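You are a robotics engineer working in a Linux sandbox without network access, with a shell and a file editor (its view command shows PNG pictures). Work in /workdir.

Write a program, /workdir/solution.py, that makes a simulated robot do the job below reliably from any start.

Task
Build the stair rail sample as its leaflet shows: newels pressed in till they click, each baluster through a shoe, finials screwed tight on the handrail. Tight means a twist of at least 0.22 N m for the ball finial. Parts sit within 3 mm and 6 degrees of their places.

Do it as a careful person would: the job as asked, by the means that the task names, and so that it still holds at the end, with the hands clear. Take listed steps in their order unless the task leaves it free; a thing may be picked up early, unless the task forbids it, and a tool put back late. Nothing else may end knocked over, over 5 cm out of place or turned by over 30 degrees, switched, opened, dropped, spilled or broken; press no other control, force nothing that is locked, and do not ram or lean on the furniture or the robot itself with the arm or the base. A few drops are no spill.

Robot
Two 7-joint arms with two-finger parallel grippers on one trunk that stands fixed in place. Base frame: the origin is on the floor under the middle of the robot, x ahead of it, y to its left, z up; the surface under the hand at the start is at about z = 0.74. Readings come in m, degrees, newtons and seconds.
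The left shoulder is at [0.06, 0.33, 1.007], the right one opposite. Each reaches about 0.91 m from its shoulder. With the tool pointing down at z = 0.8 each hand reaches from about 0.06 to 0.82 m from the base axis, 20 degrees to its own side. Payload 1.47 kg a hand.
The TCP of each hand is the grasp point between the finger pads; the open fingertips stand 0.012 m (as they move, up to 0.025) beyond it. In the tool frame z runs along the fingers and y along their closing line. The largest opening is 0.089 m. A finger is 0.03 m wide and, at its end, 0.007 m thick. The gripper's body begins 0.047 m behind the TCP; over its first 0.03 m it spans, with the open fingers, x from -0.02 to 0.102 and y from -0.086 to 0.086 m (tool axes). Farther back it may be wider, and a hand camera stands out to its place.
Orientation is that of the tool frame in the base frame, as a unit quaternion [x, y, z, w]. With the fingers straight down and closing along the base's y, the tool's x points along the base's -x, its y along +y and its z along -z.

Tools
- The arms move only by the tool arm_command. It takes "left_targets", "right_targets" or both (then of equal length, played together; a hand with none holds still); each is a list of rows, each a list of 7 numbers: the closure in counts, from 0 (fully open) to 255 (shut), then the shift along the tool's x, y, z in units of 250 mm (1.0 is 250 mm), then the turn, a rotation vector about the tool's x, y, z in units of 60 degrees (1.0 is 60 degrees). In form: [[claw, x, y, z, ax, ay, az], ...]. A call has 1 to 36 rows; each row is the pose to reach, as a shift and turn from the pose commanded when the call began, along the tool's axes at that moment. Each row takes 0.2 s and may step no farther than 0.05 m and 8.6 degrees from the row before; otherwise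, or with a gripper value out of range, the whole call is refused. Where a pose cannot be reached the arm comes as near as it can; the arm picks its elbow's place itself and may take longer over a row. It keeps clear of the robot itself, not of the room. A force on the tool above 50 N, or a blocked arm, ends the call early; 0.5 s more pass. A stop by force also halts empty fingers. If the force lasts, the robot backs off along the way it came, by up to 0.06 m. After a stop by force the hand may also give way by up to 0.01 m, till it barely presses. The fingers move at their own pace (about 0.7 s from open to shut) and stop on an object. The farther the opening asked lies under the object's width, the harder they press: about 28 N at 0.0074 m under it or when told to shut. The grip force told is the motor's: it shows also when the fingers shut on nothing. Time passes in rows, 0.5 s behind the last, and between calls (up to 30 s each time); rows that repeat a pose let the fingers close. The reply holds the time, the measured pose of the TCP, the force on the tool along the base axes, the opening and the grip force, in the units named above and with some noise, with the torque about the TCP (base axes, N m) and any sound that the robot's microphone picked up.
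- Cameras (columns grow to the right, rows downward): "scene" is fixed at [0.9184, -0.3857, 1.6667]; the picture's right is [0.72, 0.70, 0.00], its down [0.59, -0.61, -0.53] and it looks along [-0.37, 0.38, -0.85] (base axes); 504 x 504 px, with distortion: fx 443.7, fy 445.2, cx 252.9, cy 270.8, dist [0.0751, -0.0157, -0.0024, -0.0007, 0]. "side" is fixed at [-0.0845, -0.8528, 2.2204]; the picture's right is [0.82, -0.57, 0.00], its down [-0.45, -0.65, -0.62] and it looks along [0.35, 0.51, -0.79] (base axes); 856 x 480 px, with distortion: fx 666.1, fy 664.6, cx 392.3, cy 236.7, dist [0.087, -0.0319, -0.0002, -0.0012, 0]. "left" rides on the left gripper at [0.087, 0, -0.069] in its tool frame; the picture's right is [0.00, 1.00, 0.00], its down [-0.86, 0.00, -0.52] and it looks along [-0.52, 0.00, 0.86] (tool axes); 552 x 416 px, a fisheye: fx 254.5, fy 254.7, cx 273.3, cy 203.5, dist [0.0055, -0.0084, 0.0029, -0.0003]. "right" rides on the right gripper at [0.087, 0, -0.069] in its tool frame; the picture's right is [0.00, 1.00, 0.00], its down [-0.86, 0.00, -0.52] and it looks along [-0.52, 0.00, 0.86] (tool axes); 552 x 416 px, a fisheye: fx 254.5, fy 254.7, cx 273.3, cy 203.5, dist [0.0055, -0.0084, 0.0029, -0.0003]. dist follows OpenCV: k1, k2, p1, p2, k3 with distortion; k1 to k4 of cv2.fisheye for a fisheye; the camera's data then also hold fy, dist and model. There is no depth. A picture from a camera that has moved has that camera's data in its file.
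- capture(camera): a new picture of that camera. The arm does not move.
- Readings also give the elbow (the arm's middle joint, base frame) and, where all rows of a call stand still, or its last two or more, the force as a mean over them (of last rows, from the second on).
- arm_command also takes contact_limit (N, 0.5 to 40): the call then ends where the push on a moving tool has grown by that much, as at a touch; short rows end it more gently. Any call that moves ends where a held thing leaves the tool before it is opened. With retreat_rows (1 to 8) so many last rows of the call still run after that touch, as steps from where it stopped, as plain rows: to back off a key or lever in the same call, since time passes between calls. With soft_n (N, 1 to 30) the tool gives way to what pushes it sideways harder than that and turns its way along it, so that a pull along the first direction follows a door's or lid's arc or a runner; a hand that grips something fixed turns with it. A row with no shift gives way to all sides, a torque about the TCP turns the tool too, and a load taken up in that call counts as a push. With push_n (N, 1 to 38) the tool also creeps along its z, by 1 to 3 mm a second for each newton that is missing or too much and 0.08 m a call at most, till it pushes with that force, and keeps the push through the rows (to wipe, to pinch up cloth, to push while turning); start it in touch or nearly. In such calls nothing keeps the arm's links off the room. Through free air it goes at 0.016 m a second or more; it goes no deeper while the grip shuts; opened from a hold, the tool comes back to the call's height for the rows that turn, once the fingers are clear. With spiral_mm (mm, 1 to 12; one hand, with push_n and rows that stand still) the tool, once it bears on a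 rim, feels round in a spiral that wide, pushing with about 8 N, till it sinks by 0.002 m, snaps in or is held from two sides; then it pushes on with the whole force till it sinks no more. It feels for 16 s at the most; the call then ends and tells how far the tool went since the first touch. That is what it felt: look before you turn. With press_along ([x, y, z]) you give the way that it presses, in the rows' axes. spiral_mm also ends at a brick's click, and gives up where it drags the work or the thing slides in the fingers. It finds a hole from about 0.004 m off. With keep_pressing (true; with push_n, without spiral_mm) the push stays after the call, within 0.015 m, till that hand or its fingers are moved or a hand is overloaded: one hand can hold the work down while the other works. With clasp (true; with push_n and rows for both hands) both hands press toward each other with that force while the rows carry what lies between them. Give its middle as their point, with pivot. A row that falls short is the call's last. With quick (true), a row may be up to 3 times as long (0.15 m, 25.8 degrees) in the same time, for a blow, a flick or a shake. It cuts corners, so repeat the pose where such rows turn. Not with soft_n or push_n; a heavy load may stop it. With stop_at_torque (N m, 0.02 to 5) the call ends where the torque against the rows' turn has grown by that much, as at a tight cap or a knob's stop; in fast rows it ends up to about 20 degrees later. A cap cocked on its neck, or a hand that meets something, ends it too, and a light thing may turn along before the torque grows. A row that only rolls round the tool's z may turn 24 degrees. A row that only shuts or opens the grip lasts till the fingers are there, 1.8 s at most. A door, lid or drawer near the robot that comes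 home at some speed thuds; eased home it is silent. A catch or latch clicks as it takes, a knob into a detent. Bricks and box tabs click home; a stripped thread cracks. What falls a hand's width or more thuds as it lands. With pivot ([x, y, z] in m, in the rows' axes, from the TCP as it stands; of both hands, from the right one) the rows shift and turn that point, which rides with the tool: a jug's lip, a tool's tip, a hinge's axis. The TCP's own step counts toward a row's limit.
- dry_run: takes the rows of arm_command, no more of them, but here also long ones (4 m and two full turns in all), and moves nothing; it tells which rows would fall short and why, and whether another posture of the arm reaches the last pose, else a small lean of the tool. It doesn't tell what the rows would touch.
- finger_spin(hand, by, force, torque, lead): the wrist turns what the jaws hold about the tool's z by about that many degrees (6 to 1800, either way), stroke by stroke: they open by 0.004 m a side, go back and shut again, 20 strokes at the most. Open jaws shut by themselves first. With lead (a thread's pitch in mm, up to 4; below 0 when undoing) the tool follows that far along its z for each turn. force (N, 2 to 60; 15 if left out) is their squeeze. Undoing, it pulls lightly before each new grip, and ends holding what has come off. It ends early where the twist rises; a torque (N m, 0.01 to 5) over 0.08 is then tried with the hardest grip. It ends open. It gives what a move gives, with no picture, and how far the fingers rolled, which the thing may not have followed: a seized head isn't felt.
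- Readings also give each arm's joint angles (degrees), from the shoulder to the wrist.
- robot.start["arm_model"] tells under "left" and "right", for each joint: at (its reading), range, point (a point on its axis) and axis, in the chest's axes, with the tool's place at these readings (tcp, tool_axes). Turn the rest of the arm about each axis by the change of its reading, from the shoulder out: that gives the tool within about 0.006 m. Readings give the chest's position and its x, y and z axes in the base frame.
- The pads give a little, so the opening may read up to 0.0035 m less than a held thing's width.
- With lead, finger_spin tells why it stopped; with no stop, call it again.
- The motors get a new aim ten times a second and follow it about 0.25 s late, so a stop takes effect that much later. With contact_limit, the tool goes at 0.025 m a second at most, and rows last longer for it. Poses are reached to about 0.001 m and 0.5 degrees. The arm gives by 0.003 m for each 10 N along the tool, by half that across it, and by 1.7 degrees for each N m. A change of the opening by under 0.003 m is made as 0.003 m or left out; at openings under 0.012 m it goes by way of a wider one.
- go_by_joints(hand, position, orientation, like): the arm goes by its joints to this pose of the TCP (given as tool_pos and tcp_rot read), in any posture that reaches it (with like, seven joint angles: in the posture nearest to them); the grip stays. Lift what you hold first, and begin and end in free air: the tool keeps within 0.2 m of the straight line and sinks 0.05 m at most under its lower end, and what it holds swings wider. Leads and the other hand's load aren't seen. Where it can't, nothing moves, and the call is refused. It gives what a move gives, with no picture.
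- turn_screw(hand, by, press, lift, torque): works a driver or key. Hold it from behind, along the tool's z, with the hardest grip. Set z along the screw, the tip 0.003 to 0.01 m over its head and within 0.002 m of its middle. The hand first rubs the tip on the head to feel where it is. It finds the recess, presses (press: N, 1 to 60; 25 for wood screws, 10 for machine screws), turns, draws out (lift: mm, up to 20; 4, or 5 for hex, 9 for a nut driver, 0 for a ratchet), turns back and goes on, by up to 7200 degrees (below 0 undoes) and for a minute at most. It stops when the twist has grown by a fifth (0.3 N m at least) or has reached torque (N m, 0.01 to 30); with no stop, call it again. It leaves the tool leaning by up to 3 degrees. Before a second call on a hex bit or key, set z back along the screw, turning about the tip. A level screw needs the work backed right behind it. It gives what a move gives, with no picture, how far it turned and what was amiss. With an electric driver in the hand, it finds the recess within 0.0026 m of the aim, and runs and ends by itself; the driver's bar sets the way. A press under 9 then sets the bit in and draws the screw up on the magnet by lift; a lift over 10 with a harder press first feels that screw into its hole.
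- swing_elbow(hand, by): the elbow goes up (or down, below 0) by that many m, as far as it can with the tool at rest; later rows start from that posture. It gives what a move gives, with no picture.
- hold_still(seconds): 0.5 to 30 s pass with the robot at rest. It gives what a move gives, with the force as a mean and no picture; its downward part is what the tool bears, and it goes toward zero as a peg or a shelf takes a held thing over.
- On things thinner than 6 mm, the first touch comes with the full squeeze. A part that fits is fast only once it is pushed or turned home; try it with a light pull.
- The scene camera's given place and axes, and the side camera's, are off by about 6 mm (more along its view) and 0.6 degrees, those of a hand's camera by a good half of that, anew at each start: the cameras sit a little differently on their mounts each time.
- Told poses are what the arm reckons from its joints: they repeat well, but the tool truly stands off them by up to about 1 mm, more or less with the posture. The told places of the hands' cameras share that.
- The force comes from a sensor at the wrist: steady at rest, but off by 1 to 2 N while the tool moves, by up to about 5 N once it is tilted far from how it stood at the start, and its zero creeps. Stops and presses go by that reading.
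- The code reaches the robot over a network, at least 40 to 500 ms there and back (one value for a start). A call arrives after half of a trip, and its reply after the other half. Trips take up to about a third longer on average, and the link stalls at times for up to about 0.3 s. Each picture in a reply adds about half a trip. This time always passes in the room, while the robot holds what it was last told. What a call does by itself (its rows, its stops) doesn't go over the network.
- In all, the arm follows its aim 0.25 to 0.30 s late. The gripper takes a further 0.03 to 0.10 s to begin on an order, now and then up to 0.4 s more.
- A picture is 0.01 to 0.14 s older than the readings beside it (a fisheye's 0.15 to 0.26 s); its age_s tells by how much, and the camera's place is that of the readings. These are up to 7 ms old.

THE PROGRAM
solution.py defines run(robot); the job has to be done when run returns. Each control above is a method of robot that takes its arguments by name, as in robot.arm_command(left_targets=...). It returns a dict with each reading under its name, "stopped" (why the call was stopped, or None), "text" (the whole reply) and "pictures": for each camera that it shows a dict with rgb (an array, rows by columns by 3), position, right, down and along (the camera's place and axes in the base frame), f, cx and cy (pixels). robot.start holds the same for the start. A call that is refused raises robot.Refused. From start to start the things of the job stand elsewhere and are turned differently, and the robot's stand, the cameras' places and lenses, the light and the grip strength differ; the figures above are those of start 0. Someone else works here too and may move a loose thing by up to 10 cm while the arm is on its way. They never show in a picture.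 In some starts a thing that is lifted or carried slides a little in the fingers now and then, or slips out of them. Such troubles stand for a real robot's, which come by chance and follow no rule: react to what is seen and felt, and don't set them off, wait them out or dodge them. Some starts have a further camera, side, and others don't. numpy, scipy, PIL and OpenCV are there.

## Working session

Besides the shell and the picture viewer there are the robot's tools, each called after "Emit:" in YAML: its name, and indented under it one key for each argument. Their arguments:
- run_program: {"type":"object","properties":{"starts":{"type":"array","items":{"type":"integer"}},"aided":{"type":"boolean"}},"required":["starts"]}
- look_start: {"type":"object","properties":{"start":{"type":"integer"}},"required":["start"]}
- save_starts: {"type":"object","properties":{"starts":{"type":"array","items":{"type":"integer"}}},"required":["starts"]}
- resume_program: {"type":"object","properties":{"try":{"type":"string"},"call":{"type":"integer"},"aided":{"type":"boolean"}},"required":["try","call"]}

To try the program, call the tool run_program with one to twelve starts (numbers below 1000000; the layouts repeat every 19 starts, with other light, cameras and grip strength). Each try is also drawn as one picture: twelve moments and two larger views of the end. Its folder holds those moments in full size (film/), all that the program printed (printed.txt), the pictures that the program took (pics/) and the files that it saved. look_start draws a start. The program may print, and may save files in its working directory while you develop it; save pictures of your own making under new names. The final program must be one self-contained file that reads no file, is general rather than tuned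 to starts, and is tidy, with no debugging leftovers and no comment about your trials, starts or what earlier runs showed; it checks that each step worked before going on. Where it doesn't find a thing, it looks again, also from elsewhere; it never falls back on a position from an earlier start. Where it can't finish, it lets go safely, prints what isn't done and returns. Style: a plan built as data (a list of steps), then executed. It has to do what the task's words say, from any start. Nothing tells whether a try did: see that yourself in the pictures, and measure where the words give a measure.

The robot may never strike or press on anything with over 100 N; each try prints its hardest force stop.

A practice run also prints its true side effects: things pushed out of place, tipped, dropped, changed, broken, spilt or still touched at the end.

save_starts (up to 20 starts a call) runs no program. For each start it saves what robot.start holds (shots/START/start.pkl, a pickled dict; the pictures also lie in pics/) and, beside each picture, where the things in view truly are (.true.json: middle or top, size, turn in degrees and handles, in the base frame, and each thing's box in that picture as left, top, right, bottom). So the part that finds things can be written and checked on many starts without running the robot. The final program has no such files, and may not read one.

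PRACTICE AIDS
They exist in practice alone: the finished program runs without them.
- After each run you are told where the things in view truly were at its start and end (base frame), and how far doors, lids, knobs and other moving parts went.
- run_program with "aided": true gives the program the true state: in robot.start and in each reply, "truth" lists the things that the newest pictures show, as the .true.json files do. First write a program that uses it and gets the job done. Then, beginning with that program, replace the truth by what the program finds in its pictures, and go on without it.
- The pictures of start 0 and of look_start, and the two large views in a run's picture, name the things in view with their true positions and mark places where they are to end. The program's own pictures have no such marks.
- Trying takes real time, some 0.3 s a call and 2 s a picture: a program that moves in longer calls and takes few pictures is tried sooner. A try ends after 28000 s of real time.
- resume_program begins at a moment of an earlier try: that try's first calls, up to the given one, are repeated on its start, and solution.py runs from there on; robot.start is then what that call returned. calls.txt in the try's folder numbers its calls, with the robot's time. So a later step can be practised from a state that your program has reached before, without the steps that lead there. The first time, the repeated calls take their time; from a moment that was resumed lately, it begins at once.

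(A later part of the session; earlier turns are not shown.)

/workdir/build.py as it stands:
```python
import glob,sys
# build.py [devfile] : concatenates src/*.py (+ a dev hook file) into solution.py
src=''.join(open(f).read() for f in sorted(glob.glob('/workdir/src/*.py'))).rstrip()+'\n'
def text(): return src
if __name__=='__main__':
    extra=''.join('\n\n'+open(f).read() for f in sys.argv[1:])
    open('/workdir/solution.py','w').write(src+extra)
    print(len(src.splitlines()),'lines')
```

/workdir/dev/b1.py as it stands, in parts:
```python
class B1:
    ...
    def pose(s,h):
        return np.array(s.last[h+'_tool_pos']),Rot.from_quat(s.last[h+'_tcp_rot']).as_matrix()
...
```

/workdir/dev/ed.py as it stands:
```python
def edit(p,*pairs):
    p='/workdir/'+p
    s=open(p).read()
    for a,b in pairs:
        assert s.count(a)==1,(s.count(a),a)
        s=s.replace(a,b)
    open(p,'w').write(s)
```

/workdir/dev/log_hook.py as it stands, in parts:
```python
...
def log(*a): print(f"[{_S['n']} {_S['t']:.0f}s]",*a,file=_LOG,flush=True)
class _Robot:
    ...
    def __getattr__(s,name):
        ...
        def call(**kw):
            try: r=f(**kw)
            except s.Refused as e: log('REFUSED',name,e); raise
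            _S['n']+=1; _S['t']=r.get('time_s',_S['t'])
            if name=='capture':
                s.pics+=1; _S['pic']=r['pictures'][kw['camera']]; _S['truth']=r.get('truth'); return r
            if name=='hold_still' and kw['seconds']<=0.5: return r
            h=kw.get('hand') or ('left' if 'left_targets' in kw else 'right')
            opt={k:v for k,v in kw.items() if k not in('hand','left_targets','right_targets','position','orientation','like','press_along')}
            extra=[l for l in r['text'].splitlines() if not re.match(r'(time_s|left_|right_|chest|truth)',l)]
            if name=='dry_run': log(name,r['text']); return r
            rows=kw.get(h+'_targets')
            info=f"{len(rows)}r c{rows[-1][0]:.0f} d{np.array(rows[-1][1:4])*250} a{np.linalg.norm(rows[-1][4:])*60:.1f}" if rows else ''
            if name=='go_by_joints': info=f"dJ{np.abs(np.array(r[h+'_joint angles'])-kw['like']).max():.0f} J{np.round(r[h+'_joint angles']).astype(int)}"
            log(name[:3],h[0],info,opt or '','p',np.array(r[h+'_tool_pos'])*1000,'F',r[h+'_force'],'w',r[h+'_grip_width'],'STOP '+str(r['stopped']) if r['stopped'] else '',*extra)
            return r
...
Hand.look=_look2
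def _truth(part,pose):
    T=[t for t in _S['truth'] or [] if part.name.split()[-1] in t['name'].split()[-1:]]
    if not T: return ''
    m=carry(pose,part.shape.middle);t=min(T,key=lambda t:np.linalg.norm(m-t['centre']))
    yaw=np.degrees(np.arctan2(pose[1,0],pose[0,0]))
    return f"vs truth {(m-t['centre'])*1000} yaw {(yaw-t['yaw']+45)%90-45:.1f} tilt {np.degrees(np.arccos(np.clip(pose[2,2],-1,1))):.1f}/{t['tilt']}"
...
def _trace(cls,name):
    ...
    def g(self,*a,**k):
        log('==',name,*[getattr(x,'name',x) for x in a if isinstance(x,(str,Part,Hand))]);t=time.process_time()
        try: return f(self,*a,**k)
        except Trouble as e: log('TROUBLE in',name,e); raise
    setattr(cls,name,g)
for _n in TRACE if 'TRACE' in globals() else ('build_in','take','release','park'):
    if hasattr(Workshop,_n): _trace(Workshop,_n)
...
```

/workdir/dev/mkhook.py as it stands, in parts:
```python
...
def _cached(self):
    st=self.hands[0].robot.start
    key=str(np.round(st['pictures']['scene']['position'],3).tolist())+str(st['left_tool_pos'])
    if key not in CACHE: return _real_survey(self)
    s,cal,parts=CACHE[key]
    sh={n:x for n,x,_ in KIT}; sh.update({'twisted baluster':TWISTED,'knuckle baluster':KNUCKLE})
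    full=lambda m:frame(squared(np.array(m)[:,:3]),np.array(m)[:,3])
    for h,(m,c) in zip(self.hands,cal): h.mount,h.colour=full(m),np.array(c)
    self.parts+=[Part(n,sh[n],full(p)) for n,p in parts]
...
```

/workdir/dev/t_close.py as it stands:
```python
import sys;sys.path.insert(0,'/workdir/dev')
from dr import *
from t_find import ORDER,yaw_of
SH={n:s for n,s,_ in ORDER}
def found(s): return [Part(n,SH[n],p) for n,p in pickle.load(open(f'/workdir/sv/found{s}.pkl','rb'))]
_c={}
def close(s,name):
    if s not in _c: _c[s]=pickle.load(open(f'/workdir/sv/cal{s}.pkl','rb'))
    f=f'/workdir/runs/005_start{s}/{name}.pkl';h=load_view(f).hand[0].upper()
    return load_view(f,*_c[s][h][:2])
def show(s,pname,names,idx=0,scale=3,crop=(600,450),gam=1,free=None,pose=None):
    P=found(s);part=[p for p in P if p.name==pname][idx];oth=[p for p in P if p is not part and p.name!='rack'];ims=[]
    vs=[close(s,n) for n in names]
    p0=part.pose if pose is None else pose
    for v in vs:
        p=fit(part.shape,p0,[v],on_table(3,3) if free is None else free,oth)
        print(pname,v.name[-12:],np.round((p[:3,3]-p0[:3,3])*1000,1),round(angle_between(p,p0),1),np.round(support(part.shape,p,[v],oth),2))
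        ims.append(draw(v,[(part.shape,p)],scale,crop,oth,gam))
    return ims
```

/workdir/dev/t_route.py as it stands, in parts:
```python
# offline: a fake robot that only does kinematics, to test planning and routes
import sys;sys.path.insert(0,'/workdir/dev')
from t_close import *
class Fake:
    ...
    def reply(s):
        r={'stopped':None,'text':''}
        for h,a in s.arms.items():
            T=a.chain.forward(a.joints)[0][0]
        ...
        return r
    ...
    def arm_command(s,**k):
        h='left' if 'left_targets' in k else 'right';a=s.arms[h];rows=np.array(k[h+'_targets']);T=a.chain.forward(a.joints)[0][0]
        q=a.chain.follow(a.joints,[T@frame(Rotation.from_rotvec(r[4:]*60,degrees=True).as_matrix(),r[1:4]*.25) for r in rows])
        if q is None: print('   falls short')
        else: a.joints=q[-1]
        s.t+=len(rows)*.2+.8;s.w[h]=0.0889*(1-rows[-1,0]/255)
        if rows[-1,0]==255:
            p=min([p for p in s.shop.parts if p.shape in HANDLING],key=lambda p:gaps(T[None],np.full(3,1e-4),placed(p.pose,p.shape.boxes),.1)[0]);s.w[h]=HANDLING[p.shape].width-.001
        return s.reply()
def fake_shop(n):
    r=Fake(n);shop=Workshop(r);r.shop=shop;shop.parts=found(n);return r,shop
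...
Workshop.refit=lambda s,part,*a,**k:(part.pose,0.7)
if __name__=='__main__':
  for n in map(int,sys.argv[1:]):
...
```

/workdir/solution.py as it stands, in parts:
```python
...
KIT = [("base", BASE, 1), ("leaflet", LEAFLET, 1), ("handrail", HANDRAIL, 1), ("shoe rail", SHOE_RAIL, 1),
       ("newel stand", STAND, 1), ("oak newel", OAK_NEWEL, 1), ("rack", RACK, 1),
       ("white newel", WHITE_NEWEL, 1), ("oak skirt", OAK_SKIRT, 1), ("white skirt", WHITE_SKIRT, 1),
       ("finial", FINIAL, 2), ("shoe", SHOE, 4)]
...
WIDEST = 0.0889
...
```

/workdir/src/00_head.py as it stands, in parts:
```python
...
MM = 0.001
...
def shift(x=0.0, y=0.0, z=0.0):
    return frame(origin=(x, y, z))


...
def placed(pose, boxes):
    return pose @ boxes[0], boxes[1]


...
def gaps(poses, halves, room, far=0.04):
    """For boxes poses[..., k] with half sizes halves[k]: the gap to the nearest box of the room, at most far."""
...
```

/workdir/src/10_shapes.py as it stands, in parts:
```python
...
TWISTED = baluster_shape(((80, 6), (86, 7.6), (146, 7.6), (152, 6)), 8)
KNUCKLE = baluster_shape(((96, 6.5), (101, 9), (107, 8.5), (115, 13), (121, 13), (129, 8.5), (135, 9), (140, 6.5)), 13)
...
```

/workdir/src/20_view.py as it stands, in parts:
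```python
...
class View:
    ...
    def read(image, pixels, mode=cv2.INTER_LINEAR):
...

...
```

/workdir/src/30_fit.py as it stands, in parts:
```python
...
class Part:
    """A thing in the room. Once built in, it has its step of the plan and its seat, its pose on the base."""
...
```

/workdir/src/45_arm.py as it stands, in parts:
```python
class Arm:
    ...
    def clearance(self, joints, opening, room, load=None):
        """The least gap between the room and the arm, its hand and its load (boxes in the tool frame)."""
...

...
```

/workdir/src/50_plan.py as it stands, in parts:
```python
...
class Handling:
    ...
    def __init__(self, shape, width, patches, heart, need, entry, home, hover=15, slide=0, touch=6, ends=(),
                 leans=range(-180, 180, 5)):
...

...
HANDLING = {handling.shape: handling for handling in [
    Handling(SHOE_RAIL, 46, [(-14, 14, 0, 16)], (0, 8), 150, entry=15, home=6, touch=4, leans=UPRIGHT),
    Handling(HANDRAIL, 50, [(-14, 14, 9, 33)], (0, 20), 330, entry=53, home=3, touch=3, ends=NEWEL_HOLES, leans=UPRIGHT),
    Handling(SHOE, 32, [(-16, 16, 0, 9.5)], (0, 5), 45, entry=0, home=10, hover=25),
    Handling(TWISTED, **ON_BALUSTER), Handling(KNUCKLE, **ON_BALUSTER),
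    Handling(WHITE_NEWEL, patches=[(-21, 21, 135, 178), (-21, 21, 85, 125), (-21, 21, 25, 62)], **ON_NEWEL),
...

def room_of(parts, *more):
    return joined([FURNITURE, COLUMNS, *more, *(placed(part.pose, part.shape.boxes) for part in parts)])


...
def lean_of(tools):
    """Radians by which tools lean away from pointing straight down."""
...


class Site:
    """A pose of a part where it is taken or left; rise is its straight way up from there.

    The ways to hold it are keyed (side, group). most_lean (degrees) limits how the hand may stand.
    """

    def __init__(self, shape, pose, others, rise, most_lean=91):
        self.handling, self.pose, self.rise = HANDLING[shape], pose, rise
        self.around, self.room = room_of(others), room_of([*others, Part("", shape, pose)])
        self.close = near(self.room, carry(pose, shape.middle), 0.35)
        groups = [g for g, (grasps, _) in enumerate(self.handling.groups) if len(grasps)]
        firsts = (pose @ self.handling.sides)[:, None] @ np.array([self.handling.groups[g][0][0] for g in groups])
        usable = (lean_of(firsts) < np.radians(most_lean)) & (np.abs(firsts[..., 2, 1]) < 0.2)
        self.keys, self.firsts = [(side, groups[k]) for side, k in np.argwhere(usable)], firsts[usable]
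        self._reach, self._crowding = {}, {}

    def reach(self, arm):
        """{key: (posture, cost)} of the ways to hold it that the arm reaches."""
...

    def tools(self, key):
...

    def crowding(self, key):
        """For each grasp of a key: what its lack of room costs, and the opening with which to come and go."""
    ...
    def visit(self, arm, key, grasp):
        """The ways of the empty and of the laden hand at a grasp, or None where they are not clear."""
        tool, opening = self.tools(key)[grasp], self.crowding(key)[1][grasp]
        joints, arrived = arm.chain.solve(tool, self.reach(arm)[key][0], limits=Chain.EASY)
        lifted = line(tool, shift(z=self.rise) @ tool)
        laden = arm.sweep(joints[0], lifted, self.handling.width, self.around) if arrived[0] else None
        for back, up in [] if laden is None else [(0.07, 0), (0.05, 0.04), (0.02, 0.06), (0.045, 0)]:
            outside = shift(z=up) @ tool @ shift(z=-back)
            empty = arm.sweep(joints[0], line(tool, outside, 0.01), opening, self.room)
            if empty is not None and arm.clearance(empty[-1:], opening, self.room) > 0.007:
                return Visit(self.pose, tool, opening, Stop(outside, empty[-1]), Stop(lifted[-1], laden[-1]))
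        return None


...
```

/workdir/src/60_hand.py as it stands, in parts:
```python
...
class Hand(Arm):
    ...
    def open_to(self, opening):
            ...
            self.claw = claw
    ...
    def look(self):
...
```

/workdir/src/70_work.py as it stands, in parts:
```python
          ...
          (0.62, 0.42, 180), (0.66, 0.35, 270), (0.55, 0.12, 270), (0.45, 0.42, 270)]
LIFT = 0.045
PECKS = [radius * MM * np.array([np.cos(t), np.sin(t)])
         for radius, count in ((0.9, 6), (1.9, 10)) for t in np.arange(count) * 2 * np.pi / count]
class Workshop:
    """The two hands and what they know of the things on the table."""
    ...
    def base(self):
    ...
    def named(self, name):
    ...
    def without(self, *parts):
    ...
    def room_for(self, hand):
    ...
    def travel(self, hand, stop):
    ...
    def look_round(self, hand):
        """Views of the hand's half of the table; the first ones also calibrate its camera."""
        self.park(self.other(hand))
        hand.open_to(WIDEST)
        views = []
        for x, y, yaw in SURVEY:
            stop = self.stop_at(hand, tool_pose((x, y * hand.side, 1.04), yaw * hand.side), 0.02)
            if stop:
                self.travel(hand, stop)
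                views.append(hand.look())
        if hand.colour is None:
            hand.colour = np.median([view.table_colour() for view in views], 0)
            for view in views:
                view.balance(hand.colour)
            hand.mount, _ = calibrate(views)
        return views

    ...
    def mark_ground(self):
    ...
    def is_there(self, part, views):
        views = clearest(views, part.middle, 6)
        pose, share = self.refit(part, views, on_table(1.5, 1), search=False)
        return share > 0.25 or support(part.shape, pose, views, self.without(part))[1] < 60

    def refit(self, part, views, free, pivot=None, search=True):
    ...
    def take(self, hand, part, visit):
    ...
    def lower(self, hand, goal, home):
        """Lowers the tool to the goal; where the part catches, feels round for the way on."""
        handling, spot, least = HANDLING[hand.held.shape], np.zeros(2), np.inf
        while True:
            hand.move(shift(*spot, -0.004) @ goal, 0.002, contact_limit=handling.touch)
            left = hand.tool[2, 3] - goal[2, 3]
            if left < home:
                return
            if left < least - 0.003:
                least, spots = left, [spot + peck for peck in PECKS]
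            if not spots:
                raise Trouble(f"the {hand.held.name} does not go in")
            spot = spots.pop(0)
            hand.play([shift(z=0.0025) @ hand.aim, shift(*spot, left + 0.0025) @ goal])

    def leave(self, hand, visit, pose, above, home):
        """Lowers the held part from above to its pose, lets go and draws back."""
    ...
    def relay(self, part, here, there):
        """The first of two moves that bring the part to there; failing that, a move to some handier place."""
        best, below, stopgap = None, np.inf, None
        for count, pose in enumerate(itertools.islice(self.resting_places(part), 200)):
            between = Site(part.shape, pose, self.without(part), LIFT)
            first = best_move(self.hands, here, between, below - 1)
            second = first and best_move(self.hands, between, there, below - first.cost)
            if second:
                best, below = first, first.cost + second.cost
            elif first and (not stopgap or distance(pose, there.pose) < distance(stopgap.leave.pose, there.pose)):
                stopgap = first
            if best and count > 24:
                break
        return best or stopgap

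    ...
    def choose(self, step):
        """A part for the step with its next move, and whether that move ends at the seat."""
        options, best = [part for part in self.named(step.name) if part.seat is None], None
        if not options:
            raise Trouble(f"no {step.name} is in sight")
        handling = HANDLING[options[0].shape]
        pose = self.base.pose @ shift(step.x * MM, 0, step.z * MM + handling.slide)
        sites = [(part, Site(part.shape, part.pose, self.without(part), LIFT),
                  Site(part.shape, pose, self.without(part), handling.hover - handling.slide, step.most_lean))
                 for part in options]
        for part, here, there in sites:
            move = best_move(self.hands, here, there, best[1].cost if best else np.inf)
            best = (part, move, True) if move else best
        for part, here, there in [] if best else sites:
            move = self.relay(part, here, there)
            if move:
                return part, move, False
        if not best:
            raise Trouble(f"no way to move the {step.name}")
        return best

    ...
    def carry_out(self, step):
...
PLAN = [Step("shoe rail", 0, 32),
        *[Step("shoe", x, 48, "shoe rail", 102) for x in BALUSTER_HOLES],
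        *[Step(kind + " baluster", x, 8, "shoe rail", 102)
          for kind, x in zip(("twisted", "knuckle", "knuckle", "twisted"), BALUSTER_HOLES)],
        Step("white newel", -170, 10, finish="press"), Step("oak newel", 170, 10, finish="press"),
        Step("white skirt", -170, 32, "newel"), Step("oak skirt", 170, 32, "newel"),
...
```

```bash
cd /workdir; export OMP_NUM_THREADS=1 OPENBLAS_NUM_THREADS=1
python3 - <<'EOF'
import sys;sys.path.insert(0,'/workdir/dev')
from ed import edit
s=open('dev/t_route.py').read()
s=s[:s.index("if __name__")]+'''Fake.finger_spin=lambda s,**k:{**s.reply(),'stopped':'tight'}
def lean(T): return int(round(np.degrees(np.arccos(np.clip(-T[2,2],-1,1)))*np.sign(T[2,0]+1e-9)))
_choose=Workshop.choose;OUT=[]
def choose(s,step):
    t=time.time();p,m,last=_choose(s,step)
    OUT.append(f"{step.name[:1]}{step.name.split()[-1][:2]}{'' if last else '*'}:{m.arm.name[0]}{lean(m.take.tool)},{lean(m.leave.tool)}({m.cost:.1f}{'' if time.time()-t<5 else ' %ds'%(time.time()-t)})");return p,m,last
Workshop.choose=choose
def rec(s,t): raise t
Workshop.recover=rec
if __name__=='__main__':
  for n in map(int,sys.argv[1:]):
    r,shop=fake_shop(n);t=time.time();shop.mark_ground();OUT.clear()
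    for step in PLAN:
        try: shop.carry_out(step)
        except Trouble as e:
            print('  ',step.name,e)
            for h in shop.hands: h.held=None
            for p in [p for p in shop.named(step.name) if p.seat is None][:1]: p.step=step;p.seat=shift(step.x*MM,0,step.z*MM);p.pose=shop.base.pose@p.seat
    print(n,'sim',round(r.t),'legs',r.legs,'cpu',round(time.time()-t),*OUT,flush=True)
'''
open('dev/t_route.py','w').write(s)
edit('src/70_work.py',("least, spots = left, [spot + peck for peck in PECKS]","least, spots = left, [spot + peck for peck in [-spot] * int(spot.any()) + PECKS]"))
EOF
timeout 550 python3 dev/t_route.py 0 4 10 12; cat v/find_a.txt
```

```text
shoe: no way to move the shoe
   shoe no way to move the shoe
white skirt: the white skirt slipped out of the fingers
   white skirt the white skirt slipped out of the fingers
oak skirt: no clear way for the left hand
   oak skirt no clear way for the left hand
handrail: no clear way for the left hand
   handrail no clear way for the left hand
finial: no way to move the finial
   finial no way to move the finial
0 sim 501 legs 56 cpu 135 sra:l0,0(1.4) ssh:l0,0(1.1) ssh:r0,0(1.0) ssh:r0,0(1.0) tba:r20,20(1.6) kba:r10,10(1.4) kba:r0,0(1.4) tba:r0,0(1.3) wne:l-35,55(2.7) one:l10,-80(2.5 6s) wsk:l-40,-40(3.3) osk:l-40,-40(3.7) hha:r0,0(1.2) ffi*:l-28,60(2.4 16s) ffi:l0,0(1.5)
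white newel: no clear way for the left hand
   white newel no clear way for the left hand
oak newel: no clear way for the left hand
   oak newel no clear way for the left hand
white skirt: no clear way for the left hand
   white skirt no clear way for the left hand
oak skirt: the oak skirt slipped out of the fingers
   oak skirt the oak skirt slipped out of the fingers
handrail: no clear way for the left hand
   handrail no clear way for the left hand
finial: no clear way for the left hand
   finial no clear way for the left hand
finial: no clear way for the left hand
   finial no clear way for the left hand
4 sim 391 legs 46 cpu 94 sra:l0,0(1.4) ssh:r0,0(1.1) ssh:r0,0(1.1) ssh:l0,0(1.2) ssh:r-5,-5(1.4) tba:r0,0(1.3) kba:r0,0(1.3) kba:r-10,-10(1.4) tba:r0,0(1.3) wne:l-35,-35(1.7) one:l-40,50(3.0) wsk*:r0,0(0.7 15s) osk:l-40,-40(3.2) hha:l0,0(1.2) ffi*:l-23,65(2.7 21s) ffi*:r43,-45(3.0 31s)
white newel: no clear way for the left hand
   white newel no clear way for the left hand
oak newel: no clear way for the left hand
   oak newel no clear way for the left hand
white skirt: the white skirt slipped out of the fingers
   white skirt the white skirt slipped out of the fingers
oak skirt: no clear way for the left hand
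   oak skirt no clear way for the left hand
handrail: no clear way for the left hand
   handrail no clear way for the left hand
finial: no clear way for the left hand
   finial no clear way for the left hand
10 sim 471 legs 58 cpu 78 sra:l0,0(1.3) ssh:r0,0(1.1) ssh:r0,0(1.1) ssh:r0,0(1.2) ssh:r-5,-5(1.6) tba:r0,0(1.3) kba:r0,0(1.3) kba:l5,5(1.4) tba:r-10,-10(1.4) wne:l-35,-35(1.8) one:l10,-80(2.4) wsk:l-40,-40(3.2) osk:l-40,-40(3.3) hha:r0,0(1.2) ffi*:l-28,60(2.5 26s) ffi*:l53,-35(4.3 21s) ffi:r0,0(1.6)
white newel: no way to move the white newel
   white newel no way to move the white newel
white skirt: the white skirt slipped out of the fingers
   white skirt the white skirt slipped out of the fingers
oak skirt: no clear way for the left hand
   oak skirt no clear way for the left hand
handrail: no clear way for the left hand
   handrail no clear way for the left hand
finial: no clear way for the left hand
   finial no clear way for the left hand
12 sim 524 legs 64 cpu 75 sra:l0,0(1.4) ssh:l5,5(1.2) ssh:r5,5(1.5) ssh:r0,0(1.2) ssh:l-10,-10(1.8) tba:l10,10(1.5) kba:l0,0(1.4) kba:r10,10(1.4) tba:r0,0(1.3) one*:l10,10(3.8) one:l-5,85(2.5) wsk:l-40,-40(4.1) osk:l-40,-40(3.4) hha:l0,0(1.5) ffi*:l-33,55(2.3 20s) ffi*:r-23,65(2.6 22s) ffi:r0,0(1.6)
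 0 20 69/37/17 63/23/23 57/8/8   79/11/11 78/27/27 55/34/21 60/2/2   58/44/44 62/8/8   63/27/27 67/37/15 89/23/23 [] 30
 1 20 66/38/15 59/34/34 56/18/18 69/44/44 77/25/25 53/18/18 63/2/2   63/48/48 61/9/9   62/25/25 73/39/13 85/27/27 [] 29
 2 20 66/36/11 57/25/25 57/23/23 82/10/10 67/28/28 40/21/21 69/11/11 46/19/19 51/6/6   53/18/18 62/35/8  92/28/28 [] 28
 3 20 66/34/13 59/18/18 48/14/14 74/16/16 78/29/29 54/54/17 63/8/8   51/15/15 56/7/7   61/61/23 65/32/27 81/27/27 [] 30
 4 20 65/33/13 63/14/14 53/12/12 67/30/30 78/24/24 52/18/18 52/9/9   46/14/14 56/14/14 60/22/22 63/63/30 84/25/25 [] 29
 5 20 65/31/28 58/15/15 49/23/23 78/31/31 77/28/28 53/53/19 54/11/11 55/42/42 59/13/13 60/19/19 62/35/23 88/26/26 [] 29
 6 20 66/33/10 61/15/15 52/21/21 75/36/36 75/27/27 48/48/18 59/10/10 48/20/20 53/12/12 57/23/23 63/33/23 87/28/28 [] 29
 7 20 68/35/25 61/34/34 60/19/19 74/15/15 75/30/30 52/52/31 67/11/11 45/13/13 54/9/9   53/19/19 64/39/28 91/30/30 [] 30
 8 20 68/36/29 60/19/19 52/14/14 74/26/26 82/23/23 57/57/21 62/7/7   58/58/43 61/9/9   63/26/26 67/39/6  90/26/26 [] 29
 9 20 61/31/11 59/14/14 49/18/18 68/45/45 70/28/28 46/46/19 59/9/9   48/36/36 52/8/8   51/18/18 57/57/24 75/27/27 [] 30
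10 20 68/36/23 59/19/19 54/11/11 70/15/15 77/22/22 47/47/17 53/9/9   59/13/13 59/6/6   65/23/23 71/37/29 90/27/27 [('oak newel', 4)] 32
11 20 66/32/16 60/24/24 53/18/18 76/18/18 73/30/30 46/17/17 59/11/11 58/44/44 55/14/14 61/19/19 66/39/23 84/25/25 [] 32
12 20 67/34/26 53/33/33 49/11/11 74/17/17 77/27/27 51/50/32 59/2/2   55/41/41 53/7/7   58/20/20 58/35/16 86/23/23 [] 29
13 20 67/36/25 60/25/25 54/20/20 77/8/8   78/27/27 56/56/22 58/2/2   56/40/40 62/7/7   64/24/24 70/34/15 89/25/25 [] 28
14 20 62/34/24 64/20/20 56/9/9   72/17/17 79/28/28 57/57/20 59/10/10 64/49/49 62/15/15 63/25/25 69/35/25 89/27/27 [] 28
```

```bash
cd /workdir; export OMP_NUM_THREADS=1 OPENBLAS_NUM_THREADS=1
python3 - <<'EOF'
import sys;sys.path.insert(0,'/workdir/dev')
from ed import edit
edit('dev/t_route.py',("p=min([p for p in s.shop.parts if p.shape in HANDLING],key=lambda p:gaps(T[None],np.full(3,1e-4),placed(p.pose,p.shape.boxes),.1)[0]);s.w[h]=HANDLING[p.shape].width-.001","s.w[h]=HANDLING[CUR[0].shape].width-.001"),
("t=time.time();p,m,last=_choose(s,step)","t=time.time();p,m,last=_choose(s,step);CUR[:]=[p]"),("OUT=[]","OUT=[];CUR=[]"))
EOF
cat > /tmp/a.py <<'EOF'
import sys;sys.path.insert(0,'/workdir/dev')
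from t_route import *
def skip(shop,steps):
    for step in steps:
        for p in [p for p in shop.named(step.name) if p.seat is None][:1]: p.step=step;p.seat=shift(step.x*MM,0,step.z*MM);p.pose=shop.base.pose@p.seat
r,shop=fake_shop(4);shop.mark_ground();skip(shop,PLAN[:9])
import traceback
try: shop.carry_out(PLAN[9])
except Trouble: print(traceback.format_exc()[-1500:])
h=shop.hands[0];print(h.tool[:3,3],np.degrees(h.joints),h.clearance(h.joints[None],h.opening,shop.room_for(h)))
r,shop=fake_shop(0);shop.mark_ground()
p=max(shop.named('shoe'),key=lambda p:p.pose[0,3]);print(p.pose[:3,3])
here=Site(p.shape,p.pose,shop.without(p),LIFT)
for h in shop.hands:
    R=here.reach(h);print(h.name,len(R),[(k,lean(here.tools(k)[0]),round(R[k][1],1),int(np.degrees(R[k][0][3])),np.isfinite(here.crowding(k)[0]).sum()) for k in R])
EOF
python3 /tmp/a.py
```

```text
white newel: no clear way for the left hand
Traceback (most recent call last):
  File "/tmp/a.py", line 8, in <module>
    try: shop.carry_out(PLAN[9])
         ~~~~~~~~~~~~~~^^^^^^^^^
  File "/workdir/src/70_work.py", line 337, in carry_out
    self.recover(trouble)
    ~~~~~~~~~~~~^^^^^^^^^
  File "/workdir/dev/t_route.py", line 40, in rec
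    def rec(s,t): raise t
                  ^^^^^^^
  File "/workdir/src/70_work.py", line 333, in carry_out
    return self.build_in(step, part, move)
           ~~~~~~~~~~~~~^^^^^^^^^^^^^^^^^^
  File "/workdir/src/70_work.py", line 288, in build_in
    self.press(part, hand)
    ~~~~~~~~~~^^^^^^^^^^^^
  File "/workdir/src/70_work.py", line 302, in press
    self.travel(hand, Stop(above, joints[strains.argmin()]))
    ~~~~~~~~~~~^^^^^^^^^^^^^^^^^^^^^^^^^^^^^^^^^^^^^^^^^^^^^
  File "/workdir/src/70_work.py", line 44, in travel
    hand.travel(stop, self.room_for(hand))
    ~~~~~~~~~~~^^^^^^^^^^^^^^^^^^^^^^^^^^^
  File "/workdir/src/60_hand.py", line 105, in travel
    raise Trouble(f"no clear way for the {self.name} hand")
S.Trouble: no clear way for the left hand

[0.5508 0.1471 0.9928] [ 15.519   47.8338   0.736   43.101    9.2317 122.8211  17.2347] 0.002958116663865761
[ 0.8255 -0.146   0.74  ]
left 0 []
right 19 [((np.int64(0), 25), -55, np.float64(1.0), 81, np.int64(0)), ((np.int64(0), 26), -50, np.float64(0.7), 79, np.int64(0)), ((np.int64(0), 27), -45, np.float64(0.6), 77, np.int64(0)), ((np.int64(0), 28), -40, np.float64(0.7), 75, np.int64(0)), ((np.int64(2), 40), 20, np.float64(0.2), 49, np.int64(1)), ((np.int64(2), 41), 25, np.float64(0.1), 59, np.int64(1)), ((np.int64(2), 42), 30, np.float64(0.1), 67, np.int64(0)), ((np.int64(2), 43), 35, np.float64(0.2), 72, np.int64(0)), ((np.int64(2), 44), 40, np.float64(0.2), 76, np.int64(0)), ((np.int64(2), 45), 45, np.float64(0.3), 79, np.int64(0)), ((np.int64(2), 46), 50, np.float64(0.3), 81, np.int64(0)), ((np.int64(2), 47), 55, np.float64(0.4), 81, np.int64(0)), ((np.int64(2), 48), 60, np.float64(0.4), 80, np.int64(0)), ((np.int64(2), 49), 65, np.float64(0.5), 79, np.int64(0)), ((np.int64(2), 50), 70, np.float64(0.6),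 76, np.int64(0)), ((np.int64(2), 51), 75, np.float64(0.7), 72, np.int64(0)), ((np.int64(2), 52), 80, np.float64(0.8), 66, np.int64(0)), ((np.int64(2), 53), 85, np.float64(0.9), 59, np.int64(0)), ((np.int64(2), 54), 90, np.float64(1.3), 48, np.int64(0))]
```

```bash
cd /workdir; export OMP_NUM_THREADS=1 OPENBLAS_NUM_THREADS=1
python3 - <<'EOF'
import sys;sys.path.insert(0,'/workdir/dev')
from ed import edit
edit('src/50_plan.py',
("(0, 5), 45, entry=0","(0, 5), 28, entry=0"),
('''    """A pose of a part where it is taken or left; rise is its straight way up from there.
''','''    """A pose of a part where it is taken or left; rise is its straight way up from there, by default till it is free.
'''),
('''    def __init__(self, shape, pose, others, rise, most_lean=91):
        self.handling, self.pose, self.rise = HANDLING[shape], pose, rise
        self.around, self.room = room_of(others), room_of([*others, Part("", shape, pose)])
''','''    def __init__(self, shape, pose, others, rise=None, most_lean=91):
        self.handling, self.pose = HANDLING[shape], pose
        self.around, self.room = room_of(others), room_of([*others, Part("", shape, pose)])
        self.rise = rise or 0.02 + next(z for z in np.arange(0.005, 1, 0.005)
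                                        if gaps(*placed(shift(z=z) @ pose, shape.boxes), self.around).min() > 0.0015)
'''),
('''        for back, up in [] if laden is None else [(0.07, 0), (0.05, 0.04), (0.02, 0.06), (0.045, 0)]:
''','''        for back, up in [] if laden is None else RETREATS:
'''),
('''            if empty is not None and arm.clearance(empty[-1:], opening, self.room) > 0.007:
''','''            if empty is not None and all(arm.clearance(empty[-1:], wide, self.room) > 0.007
                                         for wide in (opening, 0.012, 0.04, 0.07)):
'''),
('''def room_of(''','''RETREATS = [(0.07, 0), (0.05, 0.04), (0.02, 0.06), (0.045, 0), (0.1, 0), (0.07, 0.07), (0.13, 0), (0.02, 0.11)]


def room_of('''))
edit('src/70_work.py',("LIFT = 0.045\n",""),("self.without(part), LIFT)\n            first","self.without(part))\n            first"),("self.without(part), LIFT),","self.without(part)),"),
('''        hand.open_to(WIDEST)
        views = []''','''        views = []'''),('''                self.travel(hand, stop)
                views.append(hand.look())
        if hand.colour''','''                self.travel(hand, stop)
                hand.open_to(WIDEST)
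                views.append(hand.look())
        if hand.colour'''))
EOF
sed -i 's/^\(.*\)\]}\n\n\nRETREATS/\1]}\nRETREATS/' src/50_plan.py
tail -4 v/find_a.txt
(timeout 570 python3 dev/t_route.py 0 2 4 8 10 > v/ra.txt 2>&1 &  timeout 570 python3 dev/t_route.py 12 13 9 16 14 > v/rb.txt 2>&1; wait); cat v/ra.txt v/rb.txt
```

```text
13 20 67/36/25 60/25/25 54/20/20 77/8/8   78/27/27 56/56/22 58/2/2   56/40/40 62/7/7   64/24/24 70/34/15 89/25/25 [] 28
14 20 62/34/24 64/20/20 56/9/9   72/17/17 79/28/28 57/57/20 59/10/10 64/49/49 62/15/15 63/25/25 69/35/25 89/27/27 [] 28
15 20 66/33/17 53/14/14 45/10/10 73/25/25 70/24/24 49/16/16 44/10/10 53/53/38 56/14/14 58/20/20 64/34/29 78/30/30 [] 28
16 20 65/34/8  61/18/18 54/10/10 67/14/14 74/28/28 52/52/20 63/9/9   54/39/39 54/14/14 57/19/19 57/57/28 89/26/26 [] 29
shoe: no way to move the shoe
   shoe no way to move the shoe
finial: no way to move the finial
   finial no way to move the finial
0 sim 616 legs 79 cpu 166 sra:l0,0(1.4) ssh:l0,0(0.9 7s) ssh:r0,0(0.9) ssh:r0,0(0.9) tba:r20,20(1.6) kba:r10,10(1.4) kba:r0,0(1.4) tba:r0,0(1.3) wne:l-35,55(2.7) one:l10,-80(2.5 12s) wsk:l-40,-40(3.3) osk:l-40,-40(3.7) hha:r0,0(1.2) ffi*:l-28,60(2.4 18s) ffi:l0,0(1.5)
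shoe: no way to move the shoe
   shoe no way to move the shoe
2 sim 667 legs 82 cpu 146 sra:r0,0(1.4) ssh:r0,0(0.8) ssh:r0,0(0.8) ssh:r0,0(1.0) tba:r0,0(1.3) kba:r0,0(1.3) kba:r-10,-10(1.5) tba:r0,0(1.4) wne:l-35,-35(2.0) one:l-35,-35(2.2 16s) wsk:l-40,-40(3.5) osk:l-40,-40(3.6) hha:l0,0(1.2) ffi*:l-33,55(2.8 27s) ffi:l0,0(1.6) ffi*:r-33,55(2.6 50s) ffi:r0,0(1.6)
4 sim 742 legs 97 cpu 103 sra:l0,0(1.4) ssh:r0,0(0.9) ssh:r0,0(1.0) ssh:l0,0(1.0) ssh:r-5,-5(1.2) tba:r0,0(1.3) kba:r0,0(1.3) kba:r-10,-10(1.4) tba:r0,0(1.3) wne:l-30,-30(1.8) one:l-40,50(3.0) wsk*:r0,0(0.7 14s) wsk:r-40,-40(3.7) osk:l-40,-40(3.2) hha:l0,0(1.2) ffi*:l-23,65(2.7 22s) ffi:l0,0(1.6) ffi*:r43,-45(3.0 33s) ffi:r0,0(1.6)
white newel: no way to move the white newel
   white newel no way to move the white newel
12 sim 701 legs 88 cpu 125 sra:l0,0(1.4) ssh:l5,5(1.0) ssh:r5,5(1.3 5s) ssh:r0,0(1.1) ssh:l-10,-10(1.5) tba:l10,10(1.5) kba:l0,0(1.4) kba:r10,10(1.4) tba:r0,0(1.3) one*:l10,10(3.8 6s) one:l-5,85(2.5) wsk*:l-15,-15(1.2 18s) wsk:l-40,-40(3.3) osk:l-40,-40(3.4) hha:l-20,-20(2.2) ffi*:l-33,55(2.4 29s) ffi:l0,0(1.5) ffi*:l-23,65(2.4 24s) ffi:l0,0(1.6)
finial: no way to move the finial
   finial no way to move the finial
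13 sim 677 legs 85 cpu 203 sra:l0,0(1.4) ssh:r10,10(1.3) ssh:r5,5(1.0) ssh:r0,0(1.0) ssh:r-5,-5(1.2) tba:l10,10(1.5) kba:l0,0(1.4) kba:r0,0(1.3) tba:r0,0(1.3) wne*:l25,25(2.3 11s) wne:l0,-90(2.2) one:l-15,75(2.5) wsk:l-40,-40(3.5) osk:l-40,-40(3.5) hha:l0,0(1.3) ffi*:l-33,55(2.4 101s) ffi:l0,0(1.6)
9 sim 719 legs 93 cpu 80 sra:l0,0(1.3) ssh:r0,0(1.0) ssh:r-5,-5(0.9) ssh:l-5,-5(1.1) ssh:r0,0(1.1) tba:l5,5(1.5) kba:r0,0(1.4) kba:l0,0(1.4) tba:r0,0(1.3) wne:l20,-70(3.3) one:l0,90(2.9) wsk:l-40,-40(3.7) osk:l-40,-40(4.0) hha:r0,0(1.2) ffi*:l-28,60(2.9 21s) ffi:l0,0(1.6) ffi*:r-33,55(2.5 26s) ffi:r0,0(1.6)
finial: no clear way for the right hand
   finial no clear way for the right hand
16 sim 643 legs 79 cpu 77 sra:r0,0(1.4) ssh:r0,0(0.8) ssh:l0,0(0.9) ssh:r0,0(1.3) ssh:r-10,-10(1.3) tba:r0,0(1.3) kba:r0,0(1.3) kba:r-5,-5(1.4) tba:r0,0(1.3) wne:l-25,65(3.6) one:l-15,75(2.6) wsk:l-40,-40(3.5) osk:l-40,-40(3.3) hha:l0,0(1.2) ffi*:r-18,70(3.5 20s) ffi*:r-28,60(2.8 29s) ffi:r0,0(1.6)
14 sim 739 legs 105 cpu 75 sra:l0,0(1.3) ssh:r0,0(0.9) ssh:r0,0(0.9) ssh:r5,5(1.1) ssh:l10,10(1.5) tba:r0,0(1.4) kba:r0,0(1.4) kba:r-25,-25(1.5) tba:r-10,-10(1.5) wne:l15,-75(2.5 6s) one:r45,-45(6.1) wsk:l-40,-40(3.8) osk:l-40,-40(3.2) hha:r-5,-5(1.3) ffi*:l-23,65(3.6 17s) ffi:r0,0(1.7) ffi*:r43,-45(2.7 20s) ffi:r0,0(1.7)
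```

```bash
cd /workdir; export OMP_NUM_THREADS=1 OPENBLAS_NUM_THREADS=1
python3 - <<'EOF'
import sys;sys.path.insert(0,'/workdir/dev')
from ed import edit
edit('dev/log_hook.py',("('build_in','take','release','park')","('build_in','set_down','leave','press','screw','recover')"),
("if isinstance(x,(str,Part,Hand))]","if isinstance(x,(str,Part,Hand,Trouble))]"),
("'F',r[h+'_force'],'w'","'F',r[h+'_force'],*(['M',r[h+'_wrist_torque']] if np.abs(r[h+'_wrist_torque']).max()>0.15 or name=='finger_spin' else []),'w'"),
("def _truth(part,pose):","""_choose=Workshop.choose
def _choose2(s,step):
    p,m,last=_choose(s,step);L=lambda T:int(round(np.degrees(lean_of(T))*np.sign(T[2,0]+1e-9)))
    log('#### choose',step.name,step.x,m.arm.name,'lean',L(m.take.tool),L(m.leave.tool),f'cost {m.cost:.1f}','' if last else 'RELAY to %s'%(m.leave.pose[:3,3]*1000));return p,m,last
Workshop.choose=_choose2
def _truth(part,pose):"""))
edit('dev/mkhook.py',("sh={n:x for n,x,_ in KIT}; sh.update({'twisted baluster':TWISTED,'knuckle baluster':KNUCKLE})","sh={n:x for n,x,_ in KIT}"))
EOF
cat > dev/late_hook.py <<'EOF'
PLAN = PLAN[9:]
EOF
python3 dev/mkhook.py; python3 build.py dev/cache_hook.py dev/log_hook.py dev/late_hook.py; tail -3 v/find_a.txt
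(python3 dev/t_route.py 1 3 5 6 7 8 10 11 15 17 18 > v/ra.txt 2>&1 &)
```

```text
19
1675 lines
16 20 65/34/8  61/18/18 54/10/10 67/14/14 74/28/28 52/52/20 63/9/9   54/39/39 54/14/14 57/19/19 57/57/28 89/26/26 [] 29
17 20 65/34/10 58/16/16 49/20/20 72/16/16 71/21/21 49/49/18 48/9/9   52/38/38 50/6/6   51/19/19 56/37/29 79/22/22 [] 38
18 20 65/32/24 51/15/15 50/11/11 77/17/17 75/29/29 45/45/18 54/8/8   44/16/16 55/13/13 59/20/20 63/34/27 84/26/26 [] 45
```

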